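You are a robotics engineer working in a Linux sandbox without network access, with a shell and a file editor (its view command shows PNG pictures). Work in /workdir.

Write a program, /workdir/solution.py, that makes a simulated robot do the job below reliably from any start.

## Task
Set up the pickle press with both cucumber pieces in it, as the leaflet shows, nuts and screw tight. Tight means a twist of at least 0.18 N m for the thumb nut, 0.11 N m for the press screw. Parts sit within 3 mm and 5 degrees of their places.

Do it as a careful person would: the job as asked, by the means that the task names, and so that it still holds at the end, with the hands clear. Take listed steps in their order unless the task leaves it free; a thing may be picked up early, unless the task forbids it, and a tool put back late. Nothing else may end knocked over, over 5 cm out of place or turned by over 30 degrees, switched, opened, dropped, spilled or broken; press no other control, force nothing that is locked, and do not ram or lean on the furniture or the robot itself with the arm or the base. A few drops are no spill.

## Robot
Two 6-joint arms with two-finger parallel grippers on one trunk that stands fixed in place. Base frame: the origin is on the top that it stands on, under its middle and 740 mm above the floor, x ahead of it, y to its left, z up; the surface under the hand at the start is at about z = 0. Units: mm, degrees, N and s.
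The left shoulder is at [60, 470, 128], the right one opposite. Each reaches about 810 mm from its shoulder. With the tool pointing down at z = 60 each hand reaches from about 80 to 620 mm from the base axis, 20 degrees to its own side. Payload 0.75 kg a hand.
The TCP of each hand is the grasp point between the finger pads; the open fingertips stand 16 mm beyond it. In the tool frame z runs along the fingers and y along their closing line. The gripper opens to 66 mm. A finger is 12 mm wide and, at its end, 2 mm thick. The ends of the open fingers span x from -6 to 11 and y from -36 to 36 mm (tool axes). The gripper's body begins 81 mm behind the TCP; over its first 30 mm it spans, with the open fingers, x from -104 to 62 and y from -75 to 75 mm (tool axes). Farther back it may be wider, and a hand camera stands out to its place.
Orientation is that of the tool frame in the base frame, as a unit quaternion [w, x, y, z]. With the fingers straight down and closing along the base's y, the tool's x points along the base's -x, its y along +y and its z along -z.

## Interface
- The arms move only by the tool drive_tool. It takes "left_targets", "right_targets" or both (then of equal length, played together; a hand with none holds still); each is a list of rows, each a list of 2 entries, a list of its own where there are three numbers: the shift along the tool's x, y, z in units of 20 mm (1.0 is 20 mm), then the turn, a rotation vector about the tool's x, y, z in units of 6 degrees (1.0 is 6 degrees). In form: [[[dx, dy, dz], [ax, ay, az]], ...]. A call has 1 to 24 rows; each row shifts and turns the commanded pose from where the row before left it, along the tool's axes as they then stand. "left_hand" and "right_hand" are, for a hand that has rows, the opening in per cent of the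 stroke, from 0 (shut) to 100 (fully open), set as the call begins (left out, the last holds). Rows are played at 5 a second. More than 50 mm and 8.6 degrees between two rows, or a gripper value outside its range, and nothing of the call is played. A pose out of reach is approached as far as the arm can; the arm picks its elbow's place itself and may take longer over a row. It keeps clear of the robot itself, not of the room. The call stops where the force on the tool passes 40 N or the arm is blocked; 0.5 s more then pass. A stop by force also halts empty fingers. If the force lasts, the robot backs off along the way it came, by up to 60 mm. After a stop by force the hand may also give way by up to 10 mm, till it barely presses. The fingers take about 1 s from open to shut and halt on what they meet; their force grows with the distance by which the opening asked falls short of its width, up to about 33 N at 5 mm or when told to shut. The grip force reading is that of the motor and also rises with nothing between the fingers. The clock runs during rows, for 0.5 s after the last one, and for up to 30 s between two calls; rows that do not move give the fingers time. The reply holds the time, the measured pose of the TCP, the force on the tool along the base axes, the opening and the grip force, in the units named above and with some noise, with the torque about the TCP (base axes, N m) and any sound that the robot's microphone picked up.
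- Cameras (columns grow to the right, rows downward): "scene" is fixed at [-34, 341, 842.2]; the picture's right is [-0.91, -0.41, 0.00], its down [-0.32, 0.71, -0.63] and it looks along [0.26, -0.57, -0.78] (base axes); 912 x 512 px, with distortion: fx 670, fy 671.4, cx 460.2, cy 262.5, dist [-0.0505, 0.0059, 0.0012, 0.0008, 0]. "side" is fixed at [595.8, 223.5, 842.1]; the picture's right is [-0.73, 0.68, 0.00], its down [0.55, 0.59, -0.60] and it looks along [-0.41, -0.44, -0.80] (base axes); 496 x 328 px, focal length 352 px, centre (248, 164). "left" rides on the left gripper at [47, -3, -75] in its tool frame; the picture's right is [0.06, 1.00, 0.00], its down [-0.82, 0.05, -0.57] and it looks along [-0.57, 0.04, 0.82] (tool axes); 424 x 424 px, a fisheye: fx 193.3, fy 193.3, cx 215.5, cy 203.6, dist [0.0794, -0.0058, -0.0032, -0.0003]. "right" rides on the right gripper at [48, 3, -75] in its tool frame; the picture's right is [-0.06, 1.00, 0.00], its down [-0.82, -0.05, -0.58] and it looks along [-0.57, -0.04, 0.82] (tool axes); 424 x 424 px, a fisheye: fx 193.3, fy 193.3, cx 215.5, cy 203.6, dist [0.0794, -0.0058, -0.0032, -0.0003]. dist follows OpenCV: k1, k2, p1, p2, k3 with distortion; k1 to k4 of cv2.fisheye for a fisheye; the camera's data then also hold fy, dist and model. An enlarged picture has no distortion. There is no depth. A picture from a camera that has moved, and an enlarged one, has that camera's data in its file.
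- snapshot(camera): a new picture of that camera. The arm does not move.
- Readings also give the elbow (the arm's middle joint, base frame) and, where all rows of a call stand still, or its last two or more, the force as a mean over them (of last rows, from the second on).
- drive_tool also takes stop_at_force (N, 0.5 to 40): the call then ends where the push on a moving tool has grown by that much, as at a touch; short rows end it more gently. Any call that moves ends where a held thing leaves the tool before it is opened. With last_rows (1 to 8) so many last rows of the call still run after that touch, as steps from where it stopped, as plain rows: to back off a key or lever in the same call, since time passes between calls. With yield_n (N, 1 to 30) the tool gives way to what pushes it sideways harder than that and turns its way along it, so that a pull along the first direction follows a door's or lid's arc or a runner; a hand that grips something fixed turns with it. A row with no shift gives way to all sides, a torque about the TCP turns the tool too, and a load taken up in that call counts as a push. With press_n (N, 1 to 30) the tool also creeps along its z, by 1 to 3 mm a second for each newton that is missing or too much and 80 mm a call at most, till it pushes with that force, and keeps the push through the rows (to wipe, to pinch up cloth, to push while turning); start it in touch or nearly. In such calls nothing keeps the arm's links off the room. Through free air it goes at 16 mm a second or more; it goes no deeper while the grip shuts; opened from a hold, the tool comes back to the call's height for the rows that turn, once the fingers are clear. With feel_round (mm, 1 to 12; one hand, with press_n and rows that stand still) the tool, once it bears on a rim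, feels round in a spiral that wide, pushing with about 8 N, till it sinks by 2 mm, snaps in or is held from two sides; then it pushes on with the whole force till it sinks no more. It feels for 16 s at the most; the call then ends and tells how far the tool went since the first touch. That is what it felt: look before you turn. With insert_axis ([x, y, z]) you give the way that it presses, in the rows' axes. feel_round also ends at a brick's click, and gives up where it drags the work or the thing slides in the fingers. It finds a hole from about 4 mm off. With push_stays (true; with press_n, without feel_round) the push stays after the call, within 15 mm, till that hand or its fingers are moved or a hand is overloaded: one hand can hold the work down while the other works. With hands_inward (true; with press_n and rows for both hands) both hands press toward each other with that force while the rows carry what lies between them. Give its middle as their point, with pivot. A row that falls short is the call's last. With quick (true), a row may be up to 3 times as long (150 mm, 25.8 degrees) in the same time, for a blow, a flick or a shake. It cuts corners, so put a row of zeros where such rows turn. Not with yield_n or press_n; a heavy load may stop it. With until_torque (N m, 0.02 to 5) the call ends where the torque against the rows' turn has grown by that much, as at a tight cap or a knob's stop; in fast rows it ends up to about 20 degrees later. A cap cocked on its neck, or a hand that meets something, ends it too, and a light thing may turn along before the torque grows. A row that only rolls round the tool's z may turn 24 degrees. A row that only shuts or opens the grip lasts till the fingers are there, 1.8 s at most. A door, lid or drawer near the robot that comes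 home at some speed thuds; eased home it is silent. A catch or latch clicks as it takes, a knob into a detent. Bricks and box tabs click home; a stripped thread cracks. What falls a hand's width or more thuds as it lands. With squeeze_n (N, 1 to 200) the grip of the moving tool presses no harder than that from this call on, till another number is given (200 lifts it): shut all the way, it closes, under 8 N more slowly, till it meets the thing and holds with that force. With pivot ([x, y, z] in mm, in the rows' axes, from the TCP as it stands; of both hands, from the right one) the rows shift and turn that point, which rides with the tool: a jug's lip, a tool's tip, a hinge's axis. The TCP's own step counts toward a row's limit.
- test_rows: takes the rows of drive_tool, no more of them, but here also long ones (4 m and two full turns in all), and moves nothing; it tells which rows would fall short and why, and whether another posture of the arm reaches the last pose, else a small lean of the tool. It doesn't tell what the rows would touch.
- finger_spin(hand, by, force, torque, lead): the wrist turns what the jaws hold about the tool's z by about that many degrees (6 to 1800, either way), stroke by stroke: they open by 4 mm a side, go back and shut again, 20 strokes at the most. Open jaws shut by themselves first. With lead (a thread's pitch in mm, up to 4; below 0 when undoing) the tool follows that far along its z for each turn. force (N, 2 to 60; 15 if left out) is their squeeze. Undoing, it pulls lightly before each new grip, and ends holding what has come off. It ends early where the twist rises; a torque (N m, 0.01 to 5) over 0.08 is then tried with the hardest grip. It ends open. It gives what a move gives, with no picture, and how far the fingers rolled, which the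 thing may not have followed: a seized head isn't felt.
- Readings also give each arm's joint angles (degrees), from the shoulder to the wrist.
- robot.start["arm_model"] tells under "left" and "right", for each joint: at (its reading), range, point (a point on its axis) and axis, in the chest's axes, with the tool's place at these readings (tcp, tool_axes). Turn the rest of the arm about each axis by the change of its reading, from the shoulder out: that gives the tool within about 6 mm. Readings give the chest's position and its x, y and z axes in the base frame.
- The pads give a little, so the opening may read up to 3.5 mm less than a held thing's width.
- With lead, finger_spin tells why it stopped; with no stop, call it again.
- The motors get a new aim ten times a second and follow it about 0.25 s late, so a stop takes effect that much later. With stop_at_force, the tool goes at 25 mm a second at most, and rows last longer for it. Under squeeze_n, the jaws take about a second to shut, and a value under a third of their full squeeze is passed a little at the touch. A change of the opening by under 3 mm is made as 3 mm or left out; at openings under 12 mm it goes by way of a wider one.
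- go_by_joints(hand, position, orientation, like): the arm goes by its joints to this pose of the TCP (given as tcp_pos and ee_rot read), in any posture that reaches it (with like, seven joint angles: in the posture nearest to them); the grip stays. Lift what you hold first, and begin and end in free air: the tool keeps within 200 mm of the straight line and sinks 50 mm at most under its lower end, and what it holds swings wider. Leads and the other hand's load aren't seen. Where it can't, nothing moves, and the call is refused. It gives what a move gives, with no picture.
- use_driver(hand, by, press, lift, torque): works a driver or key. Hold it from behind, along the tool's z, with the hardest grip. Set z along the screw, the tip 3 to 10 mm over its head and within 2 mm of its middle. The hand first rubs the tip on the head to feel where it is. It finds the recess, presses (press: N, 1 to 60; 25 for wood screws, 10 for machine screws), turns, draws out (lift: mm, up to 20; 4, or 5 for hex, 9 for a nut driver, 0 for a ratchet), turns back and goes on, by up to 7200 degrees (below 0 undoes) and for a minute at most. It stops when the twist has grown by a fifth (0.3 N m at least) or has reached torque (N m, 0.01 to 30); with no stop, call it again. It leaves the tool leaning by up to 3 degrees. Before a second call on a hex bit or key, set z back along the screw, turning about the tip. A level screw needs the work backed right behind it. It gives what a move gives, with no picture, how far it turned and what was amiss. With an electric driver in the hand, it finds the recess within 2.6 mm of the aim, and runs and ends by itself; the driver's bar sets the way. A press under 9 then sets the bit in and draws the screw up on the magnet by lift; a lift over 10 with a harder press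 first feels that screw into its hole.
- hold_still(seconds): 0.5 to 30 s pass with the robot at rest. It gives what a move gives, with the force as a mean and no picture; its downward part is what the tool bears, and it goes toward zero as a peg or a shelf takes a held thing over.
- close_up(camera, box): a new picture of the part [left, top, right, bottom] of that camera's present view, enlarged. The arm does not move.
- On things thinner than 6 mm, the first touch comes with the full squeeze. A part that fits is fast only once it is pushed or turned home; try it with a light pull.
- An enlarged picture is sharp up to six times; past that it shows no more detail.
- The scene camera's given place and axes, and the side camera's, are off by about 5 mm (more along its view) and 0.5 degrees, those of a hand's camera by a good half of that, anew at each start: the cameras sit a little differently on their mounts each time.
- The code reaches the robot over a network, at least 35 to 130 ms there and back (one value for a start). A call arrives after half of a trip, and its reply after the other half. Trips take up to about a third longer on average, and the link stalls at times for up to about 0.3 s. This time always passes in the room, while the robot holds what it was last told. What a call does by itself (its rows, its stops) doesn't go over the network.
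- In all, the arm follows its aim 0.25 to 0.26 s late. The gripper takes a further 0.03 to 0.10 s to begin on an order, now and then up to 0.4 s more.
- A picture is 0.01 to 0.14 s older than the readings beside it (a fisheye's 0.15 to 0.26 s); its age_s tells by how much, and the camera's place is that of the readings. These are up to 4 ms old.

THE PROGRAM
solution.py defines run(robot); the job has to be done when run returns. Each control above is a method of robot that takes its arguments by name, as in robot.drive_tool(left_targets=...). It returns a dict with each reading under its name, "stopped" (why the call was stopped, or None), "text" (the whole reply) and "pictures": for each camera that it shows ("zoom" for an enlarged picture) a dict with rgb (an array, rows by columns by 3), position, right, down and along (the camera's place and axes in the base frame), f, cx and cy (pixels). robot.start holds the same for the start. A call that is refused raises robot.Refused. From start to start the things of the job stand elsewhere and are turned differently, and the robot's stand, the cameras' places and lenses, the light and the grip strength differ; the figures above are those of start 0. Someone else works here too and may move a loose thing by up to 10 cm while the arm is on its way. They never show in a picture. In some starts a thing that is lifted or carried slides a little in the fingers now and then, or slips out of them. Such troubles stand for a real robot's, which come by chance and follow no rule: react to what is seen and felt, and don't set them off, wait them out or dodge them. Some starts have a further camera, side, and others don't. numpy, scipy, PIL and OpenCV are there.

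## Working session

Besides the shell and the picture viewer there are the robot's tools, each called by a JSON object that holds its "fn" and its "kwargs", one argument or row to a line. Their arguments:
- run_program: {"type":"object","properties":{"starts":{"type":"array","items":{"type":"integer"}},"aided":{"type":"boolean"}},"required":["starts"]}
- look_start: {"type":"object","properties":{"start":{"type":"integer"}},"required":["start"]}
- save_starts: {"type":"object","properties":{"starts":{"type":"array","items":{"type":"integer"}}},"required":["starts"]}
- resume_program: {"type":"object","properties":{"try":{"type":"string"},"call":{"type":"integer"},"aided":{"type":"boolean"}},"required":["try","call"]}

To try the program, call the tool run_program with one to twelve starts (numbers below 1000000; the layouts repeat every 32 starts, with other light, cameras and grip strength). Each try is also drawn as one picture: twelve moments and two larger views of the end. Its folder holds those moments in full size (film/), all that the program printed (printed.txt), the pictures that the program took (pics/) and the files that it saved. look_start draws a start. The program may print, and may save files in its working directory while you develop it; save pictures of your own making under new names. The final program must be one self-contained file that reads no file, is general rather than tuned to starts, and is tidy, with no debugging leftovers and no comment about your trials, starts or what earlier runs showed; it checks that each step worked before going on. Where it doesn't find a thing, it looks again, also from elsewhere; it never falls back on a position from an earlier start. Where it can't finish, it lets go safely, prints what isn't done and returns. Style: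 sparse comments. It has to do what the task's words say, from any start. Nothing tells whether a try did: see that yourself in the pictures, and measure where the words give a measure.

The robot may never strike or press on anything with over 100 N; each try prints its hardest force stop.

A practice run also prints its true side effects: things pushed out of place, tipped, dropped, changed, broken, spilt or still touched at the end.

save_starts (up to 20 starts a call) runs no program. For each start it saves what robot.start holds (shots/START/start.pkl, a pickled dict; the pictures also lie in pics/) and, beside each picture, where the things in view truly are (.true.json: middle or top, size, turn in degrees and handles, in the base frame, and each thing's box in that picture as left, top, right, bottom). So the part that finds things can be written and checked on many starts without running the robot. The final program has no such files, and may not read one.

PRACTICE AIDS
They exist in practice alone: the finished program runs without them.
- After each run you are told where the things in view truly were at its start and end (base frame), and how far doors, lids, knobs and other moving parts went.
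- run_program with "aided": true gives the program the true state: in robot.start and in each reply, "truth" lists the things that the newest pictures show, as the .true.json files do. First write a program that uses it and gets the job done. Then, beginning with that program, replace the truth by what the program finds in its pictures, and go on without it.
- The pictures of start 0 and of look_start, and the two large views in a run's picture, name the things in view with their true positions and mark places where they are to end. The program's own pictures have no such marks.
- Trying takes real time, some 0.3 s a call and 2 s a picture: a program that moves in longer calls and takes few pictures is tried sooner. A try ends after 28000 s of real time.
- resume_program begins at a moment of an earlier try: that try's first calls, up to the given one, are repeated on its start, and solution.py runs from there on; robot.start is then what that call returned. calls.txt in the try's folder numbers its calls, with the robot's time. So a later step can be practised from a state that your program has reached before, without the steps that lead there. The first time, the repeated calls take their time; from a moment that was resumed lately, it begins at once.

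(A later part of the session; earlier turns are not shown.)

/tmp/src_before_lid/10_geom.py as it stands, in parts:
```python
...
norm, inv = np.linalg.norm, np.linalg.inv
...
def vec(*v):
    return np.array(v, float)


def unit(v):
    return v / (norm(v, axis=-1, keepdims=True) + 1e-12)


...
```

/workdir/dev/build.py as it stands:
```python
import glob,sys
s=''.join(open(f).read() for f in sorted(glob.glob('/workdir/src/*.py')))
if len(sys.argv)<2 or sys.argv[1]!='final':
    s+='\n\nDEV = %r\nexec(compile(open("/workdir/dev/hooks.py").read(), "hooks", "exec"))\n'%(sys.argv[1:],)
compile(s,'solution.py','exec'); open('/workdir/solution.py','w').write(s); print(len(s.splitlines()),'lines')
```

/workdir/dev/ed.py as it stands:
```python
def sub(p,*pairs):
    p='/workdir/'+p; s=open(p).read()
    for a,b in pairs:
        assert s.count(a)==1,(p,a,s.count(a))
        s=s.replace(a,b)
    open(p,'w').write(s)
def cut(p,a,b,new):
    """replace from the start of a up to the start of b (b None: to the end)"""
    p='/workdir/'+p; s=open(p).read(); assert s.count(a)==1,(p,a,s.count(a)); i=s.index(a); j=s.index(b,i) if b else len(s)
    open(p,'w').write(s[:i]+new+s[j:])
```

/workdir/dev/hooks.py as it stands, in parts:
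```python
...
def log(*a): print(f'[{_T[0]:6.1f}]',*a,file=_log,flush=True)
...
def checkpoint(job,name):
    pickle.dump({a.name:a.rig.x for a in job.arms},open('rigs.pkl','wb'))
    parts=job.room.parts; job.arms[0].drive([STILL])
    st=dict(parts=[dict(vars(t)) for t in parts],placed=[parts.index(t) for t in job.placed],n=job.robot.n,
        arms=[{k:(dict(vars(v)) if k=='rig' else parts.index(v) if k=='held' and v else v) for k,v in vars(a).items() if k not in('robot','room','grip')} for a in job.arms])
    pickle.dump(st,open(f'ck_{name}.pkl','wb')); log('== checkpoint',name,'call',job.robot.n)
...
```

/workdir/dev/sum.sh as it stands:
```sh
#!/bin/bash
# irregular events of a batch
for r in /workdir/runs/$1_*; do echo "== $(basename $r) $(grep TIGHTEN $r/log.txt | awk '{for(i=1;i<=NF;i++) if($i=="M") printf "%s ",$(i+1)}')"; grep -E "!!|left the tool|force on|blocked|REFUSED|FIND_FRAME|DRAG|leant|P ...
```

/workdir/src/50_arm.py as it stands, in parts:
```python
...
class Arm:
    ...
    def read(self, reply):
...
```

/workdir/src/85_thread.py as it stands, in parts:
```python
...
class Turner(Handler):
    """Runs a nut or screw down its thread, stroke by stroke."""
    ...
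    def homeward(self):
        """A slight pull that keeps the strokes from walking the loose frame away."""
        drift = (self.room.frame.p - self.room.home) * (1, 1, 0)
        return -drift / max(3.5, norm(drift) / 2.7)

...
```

```bash
cd /workdir; bash dev/sum.sh 060; for r in runs/060_*; do echo "== $r $(grep -E "ASTRAY" $r/log.txt | awk '{for(i=1;i<=NF;i++) if($i=="ASTRAY") printf "%s ",$(i+2)}')"; done; grep -E "True frame|checkpoint|TIGHTEN|PLAN" runs/060_start170/log.txt | cut -c1-110
```

```text
== 060_start160 0.36 0.36 0.52 0.4 
[ 138.9]   FIND_FRAME #72 frame [ 393.29 -170.92    0.11] h89.7 t0.2 s0.95/228
[ 175.2]   FIND_FRAME #94 frame [ 393.34 -171.1    -0.02] h89.8 t0.3 s0.97/233
[ 434.3]   spot #263 True nut [ 232.27 -412.89    0.  ] h-0.1 t0.0 s0.76/99
[ 434.3] !! pick Retry  1452
[ 606.7]   FIND_FRAME #359 frame [ 385.5  -173.17   -2.28] h89.9 t0.2 s0.99/134
[ 650.4]   FIND_FRAME #384 frame [ 384.14 -171.97   -0.27] h90.2 t0.2 s0.98/185
== 060_start161 0.36 0.28 0.48 
[ 630.2]   spot #376 False screw [  57.39 -153.91   20.79] h132.7 t88.4 s0.79/188
[ 637.8]   spot #379 True screw [ 88.73 -59.56  20.94] h127.9 t90.0 s0.79/188
[ 637.8] !! pick Retry  1452
[ 698.8]   FIND_FRAME #410 frame [292.25 -69.6    0.2 ] h88.8 t0.2 s0.81/160
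[ 735.7]   FIND_FRAME #431 frame [292.57 -70.2   -0.55] h89.2 t0.1 s0.99/184
== 060_start162 0.37 0.34 0.55 
[ 234.0]   FIND_FRAME #129 frame [346.91 -68.94   0.17] h90.3 t0.3 s0.94/227
[ 640.9]   FIND_FRAME #393 frame [345.39 -66.71  -0.2 ] h89.5 t0.4 s0.86/161
== 060_start163 0.33 0.34 0.46 
[ 211.1] STOPPED drive_tool stopped in row 4 (right hand): the held thing left the tool; the commanded pose is now the measured on
[ 219.2]   spot #114 True cucumber [349.88 117.48  12.33] h168.5 t89.1 s1.00/200
[ 346.8] STOPPED drive_tool stopped in row 4 (right hand): the held thing left the tool; the commanded pose is now the measured on
[ 352.8]   spot #205 True nut [ 100.37 -343.14    0.  ] h-0.0 t0.0 s1.00/80
== 060_start164 0.33 0.35 0.43 
[ 423.8] !! pick Retry  1472
[ 644.8]   FIND_FRAME #402 frame [403.3  -50.23   1.4 ] h90.1 t0.6 s0.90/158
== 060_start165 0.41 0.31 0.47 
[ 188.0] !! pick Retry  1472
[ 635.2]   FIND_FRAME #380 frame [ 390.47 -123.23   -1.26] h91.6 t0.0 s0.94/146
[ 674.2]   FIND_FRAME #404 frame [ 389.59 -123.12   -0.24] h91.5 t0.0 s0.99/185
== 060_start166 0.37 0.33 0.46 
[ 637.6]   FIND_FRAME #389 frame [ 335.87 -120.19   -0.34] h91.3 t0.5 s0.98/185
== 060_start167 0.33 0.07 0.33 0.64 
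[ 762.1]   FIND_FRAME #479 frame [346.65 -56.02  -0.43] h91.4 t0.3 s0.99/184
== 060_start168 0.33 0.31 0.44 
[ 156.9]   spot #80 True cucumber [  96.86 -102.31   15.97] h51.1 t90.3 s0.91/852
[ 156.9] !! pick Retry  1452
[ 193.1] !! pick Retry  1472
[ 286.5] STOPPED drive_tool stopped in row 6 (right hand): the held thing left the tool; the commanded pose is now the measured on
[ 291.9]   spot #172 True yoke [  97.56 -211.08    0.07] h74.0 t0.0 s1.00/315
== 060_start169 0.32 0.34 0.37 
[ 675.0]   FIND_FRAME #415 frame [ 345.89 -168.48   -0.57] h90.8 t0.2 s0.95/144
== 060_start170 0.38 0.39 0.61 
== 060_start171 0.32 0.35 0.45 
== runs/060_start160 1.98 2.13 0.89 0.81 
== runs/060_start161 1.16 
== runs/060_start162 0.43 
== runs/060_start163 0.97 
== runs/060_start164 1.64 
== runs/060_start165 1.10 
== runs/060_start166 0.47 
== runs/060_start167 1.03 
== runs/060_start168 1.09 
== runs/060_start169 0.83 
== runs/060_start170 0.38 
== runs/060_start171 0.60 
[ 101.1] == checkpoint survey call 48
[ 101.1] PLAN dish [416.94 207.15   0.22] left final=True cost 3.2 lean 0 G [20. 41. 42.] goal [348.11 -71.4  
[ 117.8]   refit #58 True frame [347.98 -71.28   0.3 ] h89.9 t0.2 s0.95/60
[ 127.7]   refit #67 True frame [348.34 -71.33   0.68] h90.0 t0.3 s0.91/129
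[ 128.7] == checkpoint seat_dish call 68
[ 128.7] PLAN cucumber [271.71 143.76  19.25] left final=True cost 8.8 lean 5 G [ -9.   0. -25.] goal [364.79 
[ 157.3]   refit #81 True frame [347.79 -71.45   0.35] h90.1 t0.6 s0.96/102
[ 178.1]   refit #96 True frame [348.06 -71.35   0.37] h90.0 t0.6 s0.86/100
[ 178.1] PLAN cucumber [ 21.99 127.76  15.1 ] right final=True cost 13.5 lean 15 G [ -8.69  -2.33 -25.  ] goal
[ 204.8]   refit #110 True frame [348.19 -71.46   0.19] h90.1 t0.2 s0.89/102
[ 218.3]   refit #121 True frame [348.8  -71.08   0.26] h89.8 t0.3 s0.88/106
[ 220.2]   refit #124 True frame [348.89 -71.14   0.06] h89.7 t0.3 s0.80/118
[ 221.3] == checkpoint load_cucumbers call 125
[ 221.3] PLAN lid [ 372.69 -284.23   -0.05] right final=True cost 0.4 lean 0 G [ 1.53 -1.29 28.  ] goal [348.3
[ 236.9]   refit #137 True frame [348.27 -71.24   0.32] h89.9 t0.1 s0.98/149
[ 254.4]   refit #151 True frame [347.84 -71.23  -0.14] h90.0 t0.3 s0.79/165
[ 255.5] == checkpoint lay_lid call 152
[ 255.5] PLAN yoke [136.8  -40.47   0.16] right final=True cost 0.6 lean 0 G [20.  0. 19.] goal [347.58 -71.5 
[ 269.1]   refit #162 True frame [348.17 -71.34  -0.38] h90.0 t0.3 s0.90/99
[ 281.6]   refit #172 True frame [348.14 -71.44  -0.36] h90.1 t0.4 s0.96/168
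[ 282.6] == checkpoint fit_yoke call 173
[ 282.6] PLAN nut [ 280.02 -339.67   -0.21] right final=True cost 0.1 lean 0 G [ 1.53  1.29 21.  ] goal [ 348.
[ 298.9]   refit #185 True frame [348.03 -71.61  -0.11] h90.0 t0.2 s0.97/169
[ 311.3]   refit #195 True frame [348.39 -70.85   2.9 ] h89.9 t0.1 s0.98/143
[ 413.2]   TIGHTEN #251 True q5 7 M 0.38 lag 1.77 w 26.4
[ 417.5]   refit #256 True frame [347.88 -73.13   3.63] h88.9 t0.4 s0.95/160
[ 417.5] PLAN nut [ 225.74 -185.3    -0.18] right final=True cost 2.1 lean 4 G [ 0.58  1.   21.47] goal [349.5
[ 431.6]   refit #267 True frame [347.93 -74.48   1.71] h89.0 t0.2 s0.93/121
[ 449.7]   refit #281 True frame [347.87 -75.07   2.18] h88.9 t0.3 s0.90/104
[ 605.3]   TIGHTEN #371 True q5 21 M 0.39 lag 1.71 w 26.4
[ 610.6]   refit #376 True frame [360.21 -41.56   0.2 ] h91.9 t0.2 s0.95/179
[ 611.6] == checkpoint tighten_nuts call 377
[ 611.6] PLAN screw [ 113.07 -337.39   21.2 ] right final=True cost 23.9 lean 34 G [6.14 2.24 6.87] goal [359.
[ 638.8]   refit #390 True frame [360.14 -43.95   1.94] h92.1 t0.2 s0.80/32
[ 664.2]   refit #408 True frame [361.15 -39.71  -1.04] h92.3 t0.2 s0.91/31
[ 747.5]   TIGHTEN #463 True q5 10 M 0.61 lag 2.36 w 40.8
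[ 751.8]   refit #468 True frame [362.   -37.92  -0.51] h91.3 t0.2 s0.92/149
[ 752.9] == checkpoint tighten_screw call 469
[ 756.2]   refit #472 True frame [362.65 -38.    -0.57] h91.3 t0.3 s1.00/152
[ 757.2] == checkpoint centre_lid call 473
```

```bash
cd /workdir; awk -F'[][]' '$2>=430 && $2<=612' runs/060_start170/log.txt | cut -c1-150 | sed 's/  */ /g'; grep -B3 -A22 "TIGHTEN.*False" runs/060_start167/log.txt | cut -c1-130| sed 's/  */ /g' | head -50
```

```text
[ 431.6] refit #266 True nut [361.14 35.76 150.83] h-1.6 t8.9 s0.79/49
[ 431.6] inspect #266 w 27.2 off [-0.41 0.05 -1.74 0.06 0.77 0.28] nut [361.14 35.76 150.83] h-1.6 t8.9 s0.79/49
[ 431.6] refit #267 True frame [347.93 -74.48 1.71] h89.0 t0.2 s0.93/121
[ 441.5] settle [ 0.88 -0.96 0.82] -> [0.29 1.13 5.25 0.4 0.43 0.2 ] 6 False
[ 442.8] sink True [-0.4 -0.35 -0.95] F [-0.6 -2.1 0.7]
[ 444.2] sink True [-0.55 -0.84 0.95] F [ 3.9 4.8 10.7]
[ 444.2] lower #276 [ 0.55 0.84 -1.95 -0.73 -0.33 -0.21] F [ 3.9 4.8 10.7]
[ 449.7] refit #281 True frame [347.87 -75.07 2.18] h88.9 t0.3 s0.90/104
[ 449.7] refit #281 True nut [349.56 16.1 115.16] h-1.1 t0.3 s0.90/72
[ 449.7] check #281 [ 0.44 1.09 0. -0.03 -0. -0. ]
[ 458.8] refit #284 True nut [349.7 15.33 114.91] h0.0 t0.0 s0.90/36
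[ 463.2] settle [ 3.23 -5.24 -2.88] -> [ 1.17 -1.97 1.98 0.55 0.47 0.2 ] 1 True
[ 464.6] refit #289 True nut [349.48 15.95 114. ] h-0.0 t0.0 s0.85/34
[ 465.9] settle [ 1.57 -1.85 4.32] -> [ 1.03 -1.16 2.37 0.04 0.09 -0.01] 1 True
[ 474.0] stroke False [353.23 29.63 127.3 ] q5 162 M 0.07 w 26.4 F [-2.3 9.3 0.5]
[ 477.1] settle [ -4.8 -13.37 6.09] -> [-1.37 -3.97 2.48 -0.71 0.05 -0.31] 1 True
[ 481.1] refit #297 True nut [358.28 26.55 112. ] h-0.0 t0.0 s0.80/28
[ 482.4] settle [8.08 5.75 4.56] -> [ 1. -0.69 0.34 -0.68 0. 0.12] 1 True
[ 493.0] stroke False [355.28 33.36 129.17] q5 162 M 0.05 w 26.4 F [-6.5 12.1 -0.4]
[ 495.9] settle [ 2.02 -6.44 3.02] -> [ 0.66 -0.64 3.06 -0.48 0.24 0.3 ] 1 True
[ 499.9] refit #305 True nut [357.76 32.39 110.59] h-0.0 t0.0 s0.80/32
[ 502.3] settle [2.89 3.97 4.8 ] -> [-0.05 0.17 -2.49 0.01 0.15 0.06] 2 True
[ 510.0] stroke False [354.62 35.38 133.05] q5 162 M 0.07 w 26.4 F [-0.7 4.2 5.2]
[ 514.0] refit #312 True nut [356.78 34.51 109.68] h0.0 t0.0 s0.78/31
[ 518.7] settle [ 1.9 1.47 -1.01] -> [-0.64 -0.37 2.22 -0.82 -0.34 -0.11] 4 True
[ 526.4] stroke False [355.32 36.69 129.92] q5 162 M 0.03 w 26.4 F [-3.9 6.3 3. ]
[ 530.4] refit #321 True nut [356.93 36. 108.61] h0.0 t0.0 s0.78/31
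[ 532.8] settle [1.39 0.05 3.4 ] -> [ 1.13 -1.41 1.09 0.1 0.09 0.39] 2 True
[ 540.5] stroke False [355.72 46.8 124.87] q5 162 M 0.07 w 26.4 F [-2.1 8.4 1.7]
[ 543.6] settle [ 0.18 -10.46 5.7 ] -> [ 1.05 -1.91 1.68 -0.55 -0.32 0.2 ] 1 True
[ 547.6] refit #330 True nut [360.46 43.6 107.71] h-0.0 t0.0 s0.83/29
[ 548.9] settle [6.05 5.99 3.69] -> [-0.66 -0.9 2.07 -0.58 -0.43 -0.16] 1 True
[ 556.5] stroke False [357.36 47.28 125.41] q5 162 M 0.02 w 26.4 F [-3.4 6.3 2. ]
[ 559.9] settle [ 2.15 -3.4 5.16] -> [ 0.48 -1.47 -1.72 -0.33 0.02 0.47] 1 True
[ 563.9] refit #338 True nut [359.35 45.69 107.4 ] h0.0 t0.0 s0.78/25
[ 573.0] stroke False [356.03 49.48 125.79] q5 162 M 0.07 w 26.4 F [-1.3 3.1 7.6]
[ 576.1] settle [ 2.3 -3.41 4.78] -> [-0.24 0.36 -0.82 -0.12 0.48 0.3 ] 1 True
[ 580.1] refit #345 True nut [358.4 46.8 107.46] h0.0 t0.0 s0.90/27
[ 584.0] STOPPED drive_tool stopped in row 4 (left hand): the torque grew by the amount asked; the commanded pose is now the measured one
[ 584.0] stroke True [357.65 48.18 128.49] q5 -129 M -0.18 w 26.4 F [ 1.3 -2.7 1.8]
[ 588.7] refit #352 True nut [357.84 48.45 106.83] h0.0 t0.0 s0.82/28
[ 592.3] settle [ 0.69 1.44 -2.55] -> [-1.43 0.89 -1.9 -0.56 0.07 -0.64] 3 True
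[ 605.3] TIGHTEN #371 True q5 21 M 0.39 lag 1.71 w 26.4
[ 610.6] refit #376 True frame [360.21 -41.56 0.2 ] h91.9 t0.2 s0.95/179
[ 610.6] refit #376 True nut [358.14 48.61 106.37] h1.9 t0.2 s0.93/74
[ 610.6] check #376 [ 0.85 -0.08 1.71 -0.01 -0. 0. ]
[ 611.6] == checkpoint tighten_nuts call 377
[ 611.6] PLAN screw [ 113.07 -337.39 21.2 ] right final=True cost 23.9 lean 34 G [6.14 2.24 6.87] goal [359.17 -42.58 154.5 ] tilt 90>0
[ 631.8] stroke True [340.9 32.3 124.5] q5 83 M -0.01 w 26.4 F [ 2.4 -1.6 4.7]
[ 636.6] settle [ 3.37 -2.86 4.91] -> [ 0.12 -0.3 0.52 -0.5 0.19 0.16] 2 True
[ 638.6] refit #383 True nut [342.62 34.08 107.54] h0.0 t0.0 s0.80/32
[ 665.8] TIGHTEN #414 False q5 61 M 0.07 lag 0.61 w 26.7
[ 669.0] refit #416 True nut [342.72 34.12 107.29] h0.0 t0.0 s0.82/33
[ 671.6] settle [-1.11 3.85 0. ] -> [ 0.01 -0.78 -0.81 0.21 0.63 -0.14] 2 True
[ 675.9] STOPPED drive_tool stopped in row 5 (left hand): the torque grew by the amount asked; the commanded pose is now the measu
[ 675.9] stroke True [344.89 35.38 130.93] q5 -107 M -0.16 w 26.6 F [ 2.4 -2.8 5.8]
[ 680.2] refit #425 True nut [343.96 34.07 107.47] h-0.0 t0.0 s0.80/32
[ 682.8] settle [-1.02 -0.89 -4.69] -> [ 0.18 -0.53 0.75 -0.24 0.27 -0.04] 2 True
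[ 690.3] TIGHTEN #435 True q5 6 M 0.33 lag 1.51 w 25.9
[ 694.8] refit #440 True frame [347.07 -56.22 -0.04] h91.5 t0.4 s0.98/149
[ 694.8] refit #440 True nut [344.32 34.07 107.28] h46.5 t0.4 s0.95/76
[ 694.8] check #440 [ 0.1 -0.24 1.1 -0. -0. 0. ]
[ 695.9] == checkpoint tighten_nuts call 441
[ 695.9] PLAN screw [ 133.63 -174.2 20.1 ] right final=True cost 5.9 lean 29 G [1.24 0. 4.06] goal [347.1 -55.82 154.23] til
[ 707.0] refit #446 True screw [ 133.91 -173.99 19.52] h-97.5 t89.3 s0.80/82
[ 712.5] settle [-1.82 -2.03 7.9 ] -> [0.94 0.61 7.08 0.19 0. 0.2 ] 3 False
[ 716.8] settle [0.89 2.91 5.64] -> [-0.41 1.81 4.35 0.23 -0.56 -0.41] 2 False
[ 716.8] sink True [-0.41 1.81 4.35] F [ 0.6 1.5 -2.6]
[ 718.2] picked #454 w 38.2 off [ 3.06 0.04 -3. -0.5 0.11 0.25]
[ 730.4] refit #459 True screw [343.49 -55.02 168.34] h163.0 t2.9 s0.87/80
[ 730.4] inspect #459 w 38.2 off [ 4.6 0.07 -3.37 0. 1.28 -1.89] screw [343.49 -55.02 168.34] h163.0 t2.9 s0.87/80
[ 730.4] refit #459 True frame [346.93 -56.91 0.09] h91.6 t0.4 s0.73/22
[ 730.4] refit #459 True yoke [347.59 -56.97 91.13] h91.6 t0.5 s0.91/83
[ 734.9] refit #462 True screw [343.54 -55.87 166.98] h175.0 t2.6 s0.84/87
```

```bash
cd /workdir; cat > dev/drift.py <<'E'
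import re,glob,numpy as np,sys
out=[]
for f in sorted(glob.glob('/workdir/runs/0[4-9]*/log.txt')):
    s=open(f).read()
    if 'checkpoint survey' not in s or 'checkpoint tighten_screw' not in s: continue
    F=[(np.array(list(map(float,a.split()))),float(b)) for a,b in re.findall(r'True frame \[([^\]]*)\] h(\S+)',s)]
    d=[np.linalg.norm((p-F[0][0])[:2]) for p,h in F]
    out.append((d[-1],max(d),(F[-1][1]-F[0][1]+90)%180-90,f.split('/')[3]))
out.sort(reverse=True); print(len(out),np.percentile([o[0] for o in out],[50,75,90,95]).round(1))
for o in out[:12]: print(np.round(o[:3],1),o[3])
E
python3 dev/drift.py
```

```text
70 [ 7.5 10.2 15.  22.8]
[36.4 36.4  1.4] 060_start170
[27.2 30.2  1.1] 046_start116
[26.4 35.7 -0.8] 059_start148
[ 25.9  27.3 -11.2] 049_start131
[19.  20.2  5.2] 046_start113
[16.4 16.8 -4. ] 053_start200030
[16.2 17.6 -0.9] 051_start136
[14.8 17.5  5.3] 059_start152
[12.9 13.4  0.9] 049_start132
[12.9 16.2  2.7] 059_start158
[ 12.9  35.8 -10.8] 053_start100020
[12.5 12.7  1.3] 060_start167
```

```bash
cd /workdir; PYTHONPATH=dev python3 - <<'E'
from ed import *
sub('src/85_thread.py',('''        """A slight pull that keeps the strokes from walking the loose frame away."""''','''        """A pull that keeps the strokes from walking the loose frame away."""'''),
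('return -drift / max(3.5, norm(drift) / 2.7)','return -unit(drift) * np.interp(norm(drift), (0, 9.5, 16, 34), (0, 2.7, 2.7, 9))'))
E
cat > dev/x.py <<'E'
# pretends that the frame has drifted
for name in STEPS:
    getattr(job, name)(); checkpoint(job, name)
    if name == 'fit_yoke':
        a = np.radians(robot.n % 8 * 45); job.room.home = job.room.frame.p + 36 * vec(np.cos(a), np.sin(a), 0)
        log('== home', job.room.home, 'frame', job.room.frame.p)
        stroke = Turner.stroke
        def noted(s, arm, t):
            log('  DRIFT', t.kind, arm.name, s.room.frame.p - s.room.home); return stroke(s, arm, t)
        Turner.stroke = noted
E
python3 dev/build.py x
```

```text
2037 lines
```

{"fn": "run_program", "kwargs": {
  "starts": [170,148,131,113,167,160,161,152]
}}

```text
start 170: the program ran to its end; ended at 763 s after 486 calls; force stops 0; side effects: none; picture: runs/061_start170/film.png
truly, at the start (base frame, mm): enamel dish middle [415.0, 208.0, 25.0], turned -62.0 degrees; cucumber piece middle [19.0, 128.0, 15.0], turned -78.0 degrees; cucumber piece middle [269.0, 143.0, 21.0], turned -80.0 degrees; drop lid middle [369.0, -283.0, 15.0], turned 102.0 degrees; yoke bar middle [134.0, -39.0, 8.0], turned 98.0 degrees; thumb nut middle [223.0, -184.0, 8.0], turned -98.0 degrees; thumb nut middle [277.0, -338.0, 8.0], turned 71.0 degrees; press screw middle [128.0, -345.0, 21.0], turned -29.0 degrees; leaflet middle [546.0, -127.0, 133.0], turned -88.0 degrees; bamboo board middle [264.0, 197.0, 5.0], turned -87.0 degrees; press frame middle [345.0, -70.0, 62.0], turned -90.0 degrees; screw stand middle [250.0, -248.0, 11.0], turned -90.0 degrees; new cartridge middle [285.0, 350.0, 38.0], turned 90.0 degrees; lock knob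 middle [305.0, 520.0, 159.0], turned -90.0 degrees; filter housing middle [305.0, 520.0, 87.0], turned 90.0 degrees; stained cartridge middle [305.0, 520.0, 70.0], turned 90.0 degrees
truly, at the end (base frame, mm): enamel dish middle [346.0, -92.0, 47.0], turned -87.0 degrees; cucumber piece middle [368.0, -86.0, 41.0], turned 96.0 degrees; cucumber piece middle [325.0, -96.0, 41.0], turned -86.0 degrees; drop lid middle [346.0, -92.0, 71.0], turned 93.0 degrees; yoke bar middle [346.0, -92.0, 100.0], turned 94.0 degrees; thumb nut middle [340.0, -3.0, 116.0], turned -99.0 degrees; thumb nut middle [352.0, -183.0, 116.0], turned 48.0 degrees; press screw middle [346.0, -92.0, 117.0], turned -173.0 degrees; lock knob middle [305.0, 520.0, 159.0], turned -90.0 degrees; filter housing middle [305.0, 520.0, 87.0], turned 90.0 degrees; stained cartridge middle [305.0, 520.0, 70.0], turned 90.0 degrees; new cartridge middle [285.0, 350.0, 38.0], turned 90.0 degrees; screw stand middle [250.0, -248.0, 11.0], turned -90.0 degrees; bamboo board middle [263.0, 197.0, 5.0], turned -87.0 degrees; leaflet middle [564.0, 550.0, 133.0], turned -90.0 degrees; press frame middle [346.0, -93.0, 62.0], turned -86.0 degrees

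start 148: the program ran to its end; ended at 955 s after 636 calls; force stops 0; side effects: none; picture: runs/061_start148/film.png
truly, at the start (base frame, mm): enamel dish middle [437.0, 248.0, 25.0], turned -13.0 degrees; cucumber piece middle [187.0, 299.0, 15.0], turned 11.0 degrees; cucumber piece middle [119.0, 61.0, 15.0], turned -92.0 degrees; drop lid middle [422.0, -343.0, 15.0], turned -3.0 degrees; yoke bar middle [277.0, -32.0, 8.0], turned -82.0 degrees; thumb nut middle [198.0, -341.0, 8.0], turned -155.0 degrees; thumb nut middle [151.0, -251.0, 8.0], turned 76.0 degrees; press screw middle [148.0, -46.0, 21.0], turned 166.0 degrees; press frame middle [395.0, -70.0, 62.0], turned -90.0 degrees; screw stand middle [300.0, -248.0, 11.0], turned -90.0 degrees; bamboo board middle [252.0, 168.0, 5.0], turned -52.0 degrees; leaflet middle [602.0, -59.0, 133.0], turned -89.0 degrees; new cartridge middle [335.0, 350.0, 38.0], turned 90.0 degrees
truly, at the end (base frame, mm): enamel dish middle [389.0, -47.0, 47.0], turned -85.0 degrees; cucumber piece middle [413.0, -45.0, 41.0], turned -85.0 degrees; cucumber piece middle [370.0, -52.0, 41.0], turned -84.0 degrees; drop lid middle [389.0, -47.0, 71.0], turned 95.0 degrees; yoke bar middle [389.0, -45.0, 100.0], turned -85.0 degrees; thumb nut middle [398.0, -135.0, 116.0], turned -151.0 degrees; thumb nut middle [381.0, 44.0, 116.0], turned 57.0 degrees; press screw middle [389.0, -45.0, 117.0], turned 125.0 degrees; lock knob middle [355.0, 520.0, 159.0], turned -90.0 degrees; filter housing middle [355.0, 520.0, 87.0], turned 90.0 degrees; new cartridge middle [335.0, 350.0, 38.0], turned 90.0 degrees; stained cartridge middle [355.0, 520.0, 70.0], turned 90.0 degrees; screw stand middle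 [300.0, -248.0, 11.0], turned -90.0 degrees; bamboo board middle [252.0, 168.0, 5.0], turned -52.0 degrees; leaflet middle [614.0, 550.0, 133.0], turned -90.0 degrees; steel tray middle [335.0, 710.0, 14.0], turned -90.0 degrees

start 131: the program ran to its end; ended at 873 s after 553 calls; force stops 0; side effects: none; picture: runs/061_start131/film.png
truly, at the start (base frame, mm): enamel dish middle [447.0, 219.0, 25.0], turned 10.0 degrees; cucumber piece middle [245.0, 263.0, 15.0], turned -2.0 degrees; cucumber piece middle [350.0, 109.0, 15.0], turned 171.0 degrees; drop lid middle [298.0, -360.0, 15.0], turned 17.0 degrees; yoke bar middle [235.0, -72.0, 8.0], turned -90.0 degrees; thumb nut middle [133.0, -34.0, 8.0], turned 127.0 degrees; thumb nut middle [103.0, -342.0, 8.0], turned 59.0 degrees; press screw middle [128.0, -222.0, 21.0], turned 118.0 degrees; press frame middle [345.0, -70.0, 62.0], turned -90.0 degrees; screw stand middle [250.0, -248.0, 11.0], turned -90.0 degrees; bamboo board middle [225.0, 145.0, 5.0], turned -90.0 degrees; leaflet middle [552.0, -112.0, 133.0], turned -90.0 degrees; new cartridge middle [285.0, 350.0, 38.0], turned 90.0 degrees; filter housing middle [305.0, 520.0, 87.0], turned 90.0 degrees; stained cartridge middle [305.0, 520.0, 70.0], turned 90.0 degrees
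truly, at the end (base frame, mm): enamel dish middle [340.0, -45.0, 47.0], turned -90.0 degrees; cucumber piece middle [316.0, -43.0, 41.0], turned -90.0 degrees; cucumber piece middle [364.0, -39.0, 41.0], turned 90.0 degrees; drop lid middle [340.0, -46.0, 71.0], turned 90.0 degrees; yoke bar middle [340.0, -46.0, 100.0], turned -90.0 degrees; thumb nut middle [339.0, -136.0, 116.0], turned 55.0 degrees; thumb nut middle [339.0, 44.0, 116.0], turned 89.0 degrees; press screw middle [340.0, -46.0, 117.0], turned -168.0 degrees; filter housing middle [305.0, 520.0, 87.0], turned 90.0 degrees; stained cartridge middle [305.0, 520.0, 70.0], turned 90.0 degrees; new cartridge middle [285.0, 350.0, 38.0], turned 90.0 degrees; screw stand middle [250.0, -248.0, 11.0], turned -90.0 degrees; leaflet middle [564.0, 550.0, 133.0], turned -90.0 degrees; bamboo board middle [225.0, 145.0, 5.0], turned -90.0 degrees; leaflet middle [552.0, -112.0, 133.0], turned -90.0 degrees; press frame middle [339.0, -46.0, 62.0], turned -90.0 degrees

start 113: the program ran to its end; ended at 835 s after 529 calls; force stops 0; side effects: none; picture: runs/061_start113/film.png
truly, at the start (base frame, mm): enamel dish middle [367.0, 168.0, 25.0], turned -104.0 degrees; cucumber piece middle [145.0, -5.0, 15.0], turned -60.0 degrees; cucumber piece middle [102.0, 187.0, 15.0], turned -115.0 degrees; drop lid middle [465.0, -397.0, 15.0], turned 146.0 degrees; yoke bar middle [50.0, -222.0, 8.0], turned -175.0 degrees; thumb nut middle [218.0, -2.0, 8.0], turned -7.0 degrees; thumb nut middle [159.0, -99.0, 8.0], turned 132.0 degrees; press screw middle [281.0, -278.0, 21.0], turned 67.0 degrees; press frame middle [345.0, -120.0, 62.0], turned -90.0 degrees; bamboo board middle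 [225.0, 95.0, 5.0], turned -90.0 degrees; new cartridge middle [285.0, 300.0, 38.0], turned 90.0 degrees; screw stand middle [257.0, -318.0, 11.0], turned -86.0 degrees; leaflet middle [559.0, -68.0, 133.0], turned -91.0 degrees; lock knob middle [305.0, 470.0, 159.0], turned -90.0 degrees; sealing collar middle [305.0, 470.0, 116.0], turned -90.0 degrees; filter housing middle [305.0, 470.0, 87.0], turned 90.0 degrees
truly, at the end (base frame, mm): enamel dish middle [352.0, -97.0, 47.0], turned -88.0 degrees; cucumber piece middle [329.0, -98.0, 41.0], turned -87.0 degrees; cucumber piece middle [376.0, -88.0, 41.0], turned -88.0 degrees; drop lid middle [352.0, -98.0, 71.0], turned 93.0 degrees; yoke bar middle [353.0, -98.0, 100.0], turned 92.0 degrees; thumb nut middle [350.0, -7.0, 116.0], turned -86.0 degrees; thumb nut middle [356.0, -187.0, 116.0], turned 108.0 degrees; press screw middle [353.0, -98.0, 117.0], turned -84.0 degrees; filter housing middle [305.0, 470.0, 87.0], turned 90.0 degrees; stained cartridge middle [305.0, 470.0, 70.0], turned 90.0 degrees; new cartridge middle [285.0, 300.0, 38.0], turned 90.0 degrees; screw stand middle [257.0, -318.0, 11.0], turned -86.0 degrees; leaflet middle [564.0, 500.0, 133.0], turned -90.0 degrees; steel tray middle [285.0, 660.0, 14.0], turned -90.0 degrees; press frame middle [353.0, -97.0, 62.0], turned -88.0 degrees; bamboo board middle [225.0, 95.0, 5.0], turned -90.0 degrees

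start 167: the program ran to its end; ended at 783 s after 469 calls; force stops 0; side effects: none; picture: runs/061_start167/film.png
truly, at the start (base frame, mm): enamel dish middle [374.0, 112.0, 25.0], turned 168.0 degrees; cucumber piece middle [84.0, 113.0, 15.0], turned -48.0 degrees; cucumber piece middle [393.0, 231.0, 15.0], turned 29.0 degrees; drop lid middle [365.0, -265.0, 15.0], turned 78.0 degrees; yoke bar middle [231.0, -49.0, 8.0], turned -90.0 degrees; thumb nut middle [240.0, -388.0, 8.0], turned 120.0 degrees; thumb nut middle [358.0, -385.0, 8.0], turned 117.0 degrees; press screw middle [135.0, -154.0, 21.0], turned 85.0 degrees; screw stand middle [250.0, -248.0, 11.0], turned -90.0 degrees; press frame middle [345.0, -70.0, 62.0], turned -90.0 degrees; bamboo board middle [225.0, 145.0, 5.0], turned -90.0 degrees; leaflet middle [560.0, -54.0, 133.0], turned -90.0 degrees; new cartridge middle [285.0, 350.0, 38.0], turned 90.0 degrees; lock knob middle [305.0, 520.0, 159.0], turned -90.0 degrees; sealing collar middle [305.0, 520.0, 116.0], turned -90.0 degrees; filter housing middle [305.0, 520.0, 87.0], turned 90.0 degrees
truly, at the end (base frame, mm): enamel dish middle [363.0, -65.0, 47.0], turned -87.0 degrees; cucumber piece middle [388.0, -64.0, 41.0], turned -86.0 degrees; cucumber piece middle [341.0, -69.0, 41.0], turned 94.0 degrees; drop lid middle [364.0, -65.0, 71.0], turned 94.0 degrees; yoke bar middle [363.0, -66.0, 100.0], turned -87.0 degrees; thumb nut middle [368.0, -155.0, 116.0], turned 112.0 degrees; thumb nut middle [358.0, 24.0, 116.0], turned 148.0 degrees; press screw middle [363.0, -66.0, 117.0], turned -55.0 degrees; lock knob middle [305.0, 520.0, 159.0], turned -90.0 degrees; filter housing middle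 [305.0, 520.0, 87.0], turned 90.0 degrees; new cartridge middle [285.0, 350.0, 38.0], turned 90.0 degrees; stained cartridge middle [305.0, 520.0, 70.0], turned 90.0 degrees; screw stand middle [250.0, -248.0, 11.0], turned -90.0 degrees; leaflet middle [564.0, 550.0, 133.0], turned -90.0 degrees; bamboo board middle [225.0, 145.0, 5.0], turned -90.0 degrees; press frame middle [363.0, -65.0, 62.0], turned -87.0 degrees

start 160: the program ran to its end; ended at 801 s after 495 calls; force stops 0; side effects: none; picture: runs/061_start160/film.png
truly, at the start (base frame, mm): enamel dish middle [412.0, 57.0, 25.0], turned 92.0 degrees; cucumber piece middle [198.0, -187.0, 15.0], turned -81.0 degrees; cucumber piece middle [219.0, -11.0, 21.0], turned -105.0 degrees; drop lid middle [370.0, -448.0, 15.0], turned 161.0 degrees; yoke bar middle [269.0, -195.0, 8.0], turned -83.0 degrees; thumb nut middle [164.0, -303.0, 8.0], turned -12.0 degrees; thumb nut middle [148.0, -366.0, 8.0], turned 79.0 degrees; press screw middle [388.0, -335.0, 21.0], turned -5.0 degrees; lock knob middle [355.0, 420.0, 159.0], turned -90.0 degrees; filter housing middle [355.0, 420.0, 87.0], turned 90.0 degrees; stained cartridge middle [355.0, 420.0, 70.0], turned 90.0 degrees; leaflet middle [614.0, 450.0, 133.0], turned -90.0 degrees; screw stand middle [300.0, -348.0, 11.0], turned -90.0 degrees; steel tray middle [335.0, 610.0, 14.0], turned -90.0 degrees; new cartridge middle [335.0, 250.0, 38.0], turned 90.0 degrees; press frame middle [395.0, -170.0, 62.0], turned -90.0 degrees
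truly, at the end (base frame, mm): enamel dish middle [400.0, -185.0, 47.0], turned 91.0 degrees; cucumber piece middle [424.0, -184.0, 41.0], turned -89.0 degrees; cucumber piece middle [375.0, -183.0, 41.0], turned -89.0 degrees; drop lid middle [399.0, -184.0, 71.0], turned -90.0 degrees; yoke bar middle [400.0, -184.0, 100.0], turned -90.0 degrees; thumb nut middle [402.0, -274.0, 116.0], turned -53.0 degrees; thumb nut middle [400.0, -94.0, 116.0], turned 103.0 degrees; press screw middle [400.0, -184.0, 117.0], turned -121.0 degrees; lock knob middle [355.0, 420.0, 159.0], turned -90.0 degrees; filter housing middle [355.0, 420.0, 87.0], turned 90.0 degrees; stained cartridge middle [355.0, 420.0, 70.0], turned 90.0 degrees; screw stand middle [300.0, -348.0, 11.0], turned -90.0 degrees; new cartridge middle [335.0, 250.0, 38.0], turned 90.0 degrees; press frame middle [401.0, -184.0, 62.0], turned -89.0 degrees; leaflet middle [614.0, 450.0, 133.0], turned -90.0 degrees; leaflet middle [582.0, -160.0, 133.0], turned -92.0 degrees

start 161: the program ran to its end; ended at 795 s after 463 calls; force stops 0; side effects: none; picture: runs/061_start161/film.png
truly, at the start (base frame, mm): enamel dish middle [323.0, 177.0, 25.0], turned -119.0 degrees; cucumber piece middle [42.0, 169.0, 18.0], turned -164.0 degrees; cucumber piece middle [152.0, 192.0, 22.0], turned -39.0 degrees; drop lid middle [340.0, -340.0, 15.0], turned -84.0 degrees; yoke bar middle [126.0, 14.0, 8.0], turned 65.0 degrees; thumb nut middle [158.0, -370.0, 8.0], turned -143.0 degrees; thumb nut middle [13.0, -309.0, 8.0], turned -44.0 degrees; press screw middle [79.0, -168.0, 21.0], turned -45.0 degrees; new cartridge middle [235.0, 350.0, 38.0], turned 90.0 degrees; leaflet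 middle [517.0, -62.0, 133.0], turned -91.0 degrees; lock knob middle [255.0, 520.0, 159.0], turned -117.0 degrees; screw stand middle [200.0, -248.0, 11.0], turned -90.0 degrees; bamboo board middle [133.0, 215.0, 5.0], turned -53.0 degrees; leaflet middle [514.0, 550.0, 133.0], turned -90.0 degrees; filter housing middle [256.0, 521.0, 87.0], turned 107.0 degrees; press frame middle [295.0, -70.0, 62.0], turned -90.0 degrees
truly, at the end (base frame, mm): enamel dish middle [297.0, -52.0, 47.0], turned -82.0 degrees; cucumber piece middle [273.0, -56.0, 41.0], turned 98.0 degrees; cucumber piece middle [321.0, -48.0, 41.0], turned -82.0 degrees; drop lid middle [299.0, -52.0, 71.0], turned -81.0 degrees; yoke bar middle [297.0, -51.0, 100.0], turned 99.0 degrees; thumb nut middle [283.0, 38.0, 116.0], turned -106.0 degrees; thumb nut middle [310.0, -140.0, 116.0], turned -95.0 degrees; press screw middle [297.0, -51.0, 117.0], turned -141.0 degrees; lock knob middle [255.0, 520.0, 159.0], turned -117.0 degrees; filter housing middle [256.0, 521.0, 87.0], turned 107.0 degrees; stained cartridge middle [255.0, 520.0, 70.0], turned 90.0 degrees; new cartridge middle [235.0, 350.0, 38.0], turned 90.0 degrees; screw stand middle [200.0, -248.0, 11.0], turned -90.0 degrees; leaflet middle [514.0, 550.0, 133.0], turned -90.0 degrees; bamboo board middle [132.0, 215.0, 5.0], turned -52.0 degrees; steel tray middle [235.0, 710.0, 14.0], turned -90.0 degrees

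start 152: the program ran to its end; ended at 751 s after 483 calls; force stops 0; side effects: none; picture: runs/061_start152/film.png
truly, at the start (base frame, mm): enamel dish middle [470.0, 185.0, 25.0], turned 2.0 degrees; cucumber piece middle [154.0, 39.0, 15.0], turned 114.0 degrees; cucumber piece middle [443.0, 50.0, 15.0], turned -28.0 degrees; drop lid middle [433.0, -372.0, 15.0], turned 123.0 degrees; yoke bar middle [272.0, -104.0, 8.0], turned -91.0 degrees; thumb nut middle [143.0, -237.0, 8.0], turned -111.0 degrees; thumb nut middle [218.0, -379.0, 8.0], turned -35.0 degrees; press screw middle [146.0, -113.0, 21.0], turned -1.0 degrees; press frame middle [395.0, -120.0, 62.0], turned -90.0 degrees; bamboo board middle [275.0, 95.0, 5.0], turned -90.0 degrees; screw stand middle [300.0, -298.0, 11.0], turned -90.0 degrees; leaflet middle [614.0, -120.0, 133.0], turned -90.0 degrees; new cartridge middle [335.0, 300.0, 38.0], turned 90.0 degrees; lock knob middle [355.0, 470.0, 159.0], turned -90.0 degrees; sealing collar middle [355.0, 470.0, 116.0], turned -90.0 degrees; filter housing middle [355.0, 470.0, 87.0], turned 90.0 degrees
truly, at the end (base frame, mm): enamel dish middle [354.0, -121.0, 47.0], turned -85.0 degrees; cucumber piece middle [333.0, -122.0, 41.0], turned 95.0 degrees; cucumber piece middle [378.0, -115.0, 41.0], turned -85.0 degrees; drop lid middle [354.0, -120.0, 71.0], turned 95.0 degrees; yoke bar middle [354.0, -121.0, 100.0], turned -85.0 degrees; thumb nut middle [362.0, -211.0, 116.0], turned -157.0 degrees; thumb nut middle [345.0, -32.0, 116.0], turned -68.0 degrees; press screw middle [354.0, -121.0, 117.0], turned -58.0 degrees; lock knob middle [355.0, 470.0, 159.0], turned -90.0 degrees; filter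 housing middle [355.0, 470.0, 87.0], turned 90.0 degrees; stained cartridge middle [355.0, 470.0, 70.0], turned 90.0 degrees; new cartridge middle [335.0, 300.0, 38.0], turned 90.0 degrees; screw stand middle [300.0, -298.0, 11.0], turned -90.0 degrees; press frame middle [353.0, -122.0, 62.0], turned -85.0 degrees; leaflet middle [614.0, 500.0, 133.0], turned -90.0 degrees; steel tray middle [335.0, 660.0, 14.0], turned -90.0 degrees
```

```bash
cd /workdir; python3 - <<'E'
import re,glob,numpy as np
for f in sorted(glob.glob('runs/061_*/log.txt')):
    s=open(f).read()
    print(f[5:-8],' '.join(f"{k[0]}{a[0]}{np.linalg.norm(list(map(float,v.split()))[:2]):.0f}" for k,a,v in re.findall(r'DRIFT (\w+) (\w+) \[([^\]]*)\]',s)), '| T',re.findall(r'TIGHTEN #\d+ (\w+) q5 \S+ M (\S+)',s),'| A',re.findall(r'ASTRAY #\d+ (\S+)',s))
E
grep -hE "!!|blocked|force on" runs/061_*/log.txt | cut -c1-120
```

```text
061_start113 nr35 nr35 nr31 nr25 nr21 nr19 nr15 nr14 nr17 nr17 nr16 nr15 nr15 nr17 nr17 sr20 sr20 sr20 sr20 sr20 sr17 | T [('True', '0.37'), ('True', '0.4'), ('True', '0.58'), ('True', '0.5')] | A ['2.11', '2.08', '1.06', '1.08']
061_start131 nr36 nr31 nr28 nr25 nr24 nr23 nr23 nl29 nl26 nl33 nl30 nl23 nl19 nl16 nl15 sr27 sr26 sr26 sr24 sr23 | T [('True', '0.38'), ('True', '0.36'), ('True', '0.61')] | A ['1.58']
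061_start148 nr36 nr34 nr32 nr31 nr30 nr29 nr29 nl30 nl23 nl20 nl18 nl15 nl11 nl10 nl8 sr25 sr25 sr25 sr25 sr25 | T [('True', '0.31'), ('False', '0.04'), ('True', '0.35'), ('True', '0.4')] | A ['1.80']
061_start152 nr36 nr22 nr12 nr4 nr8 nr13 nr14 nr15 nr11 nr9 nr9 nr8 nr6 nr4 nr3 sr7 sr6 sr6 sr6 sr5 | T [('True', '0.35'), ('True', '0.36'), ('True', '0.54')] | A ['1.30']
061_start160 nr35 nr31 nr28 nr26 nr23 nr20 nr19 nr21 nr21 nr20 nr20 nr19 nr19 nr20 nr20 sr21 sr21 sr21 sr21 sr21 | T [('True', '0.33'), ('True', '0.3'), ('True', '0.6')] | A ['1.62']
061_start161 nl37 nl31 nl25 nl20 nl17 nl16 nl15 nr38 nr35 nr31 nr26 nr24 nr22 nr20 sr31 sr31 sr30 sr31 sr31 | T [('True', '0.34'), ('True', '0.33'), ('True', '0.42')] | A ['1.83']
061_start167 nr35 nr32 nr23 nr18 nr17 nr16 nr15 nl24 nl20 nl17 nl13 nl13 nl12 nl12 sr18 sr19 sr19 sr19 sr18 | T [('True', '0.38'), ('True', '0.36'), ('True', '0.55')] | A ['0.77']
061_start170 nr36 nr32 nr27 nr25 nr22 nr19 nr15 nr18 nr19 nr24 nr27 nr28 nr27 nr25 sr24 sr23 sr22 sr22 sr22 | T [('True', '0.38'), ('True', '0.33'), ('True', '0.52')] | A ['0.99']
[ 533.0] !! pick Retry  1480
[ 208.6] !! pick Retry  1452
[ 639.5] !! pick Retry  1472
```

```bash
cd /workdir
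cp -r src /tmp/src_061; python3 dev/build.py final; python3 -m pyflakes solution.py 2>&1 | head; awk 'length>130{print FILENAME": "FNR": "length}' solution.py; python3 - <<'E'
import ast,re
s=open('/workdir/solution.py').read(); t=ast.parse(s)
names=set()
for n in ast.walk(t):
    if isinstance(n,(ast.FunctionDef,ast.ClassDef)): names.add(n.name)
for n in t.body:
    if isinstance(n,ast.Assign):
        for x in ast.walk(n.targets[0]):
            if isinstance(x,ast.Name): names.add(x.id)
print([n for n in sorted(names) if len(re.findall(r'\b'+n+r'\b',s))<2])
print(re.findall(r'.*(?:open\(|pickle\.|truth|print\(|aided|sleep).*',s))
E
grep -n "#" solution.py | cut -c1-170
```

```text
2033 lines
python3.13: No module named pyflakes
['run']
['                print(f"The {arm.name} hand could not be taken away: {error}.")', '            print(f"Stopped: {error}. Not done: {\', \'.join(name for name, _ in steps[done:])}.")', '    print("The pickle press is set up.")']
25:# ---------------------------------------------------------------- geometry
107:# ---------------------------------------------------------------- arm kinematics
181:# ---------------------------------------------------------------- cameras
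266:# ---------------------------------------------------------------- the parts
274:# Solids are upright prisms: length, width, corner radius, bottom, top, x of the middle, wall.
317:# An edge is (points, tangents, outward directions, look); the look says what changes across it.
392:# Weights of red, green and blue that give a value which rises outward across the edge.
405:        self.axes = np.eye(3)  # of sigma, which says how far a fit may move the thing
426:# The finger's cross-section along the tool's z: z, x from, x to, y from, y to (y from the pad).
443:# The rest of the hand as balls (x, y, z, radius): rail, the two cameras, motor and wrist.
474:# ---------------------------------------------------------------- fitting outlines to pictures
476:SLACK = vec(0.15, 0.15, 0.15, 0.06, 0.06, 0.06)  # how far one view may lie off what its arm's figures say
621:# ---------------------------------------------------------------- finding things
625:# colour, height at which it shows, length, width, corner radius, turn after which it looks the same
749:# ---------------------------------------------------------------- the room
781:# ---------------------------------------------------------------- moving an arm
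785:# By how much a joint's aim has to lead it, going backward and forward; its growth with reach; how far it may vary.
789:WRIST = np.arange(6) > 2  # these joints stick and slip by coarse steps
1066:# ---------------------------------------------------------------- getting to know the table
1071:# Places to look at (x, y toward the arm's own side, the hand's turn) so that the whole table is seen.
1185:# ---------------------------------------------------------------- choosing grips
1188:COMFORT = {"cucumber": 3, "screw": 25}  # the room that the hand likes to have round it at the part's goal
1190:TIPPING = ((40, -50, 0), (-50, 40, 12), (0, 0, 25), (20, 20, 30), (-20, -20, 30))  # first lean, last lean, cost
1192:# G is the tool's pose in the part's frame; a grip that is not final serves only to move the part elsewhere.
1361:# ---------------------------------------------------------------- picking and placing
1692:# ---------------------------------------------------------------- turning threads
1695:PAD = vec(1.5, 0, 11)  # off the tool's axis, toward the pads' middle, or they squeeze a round part out
1698:# The pads' height when the part is home and its growth with the part's, the fingers' opening,
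1699:# the part's width over its flats, its pitch, its height when home, and how the arm bears down to keep the frame put.
1810:# ---------------------------------------------------------------- the leaflet's steps
```

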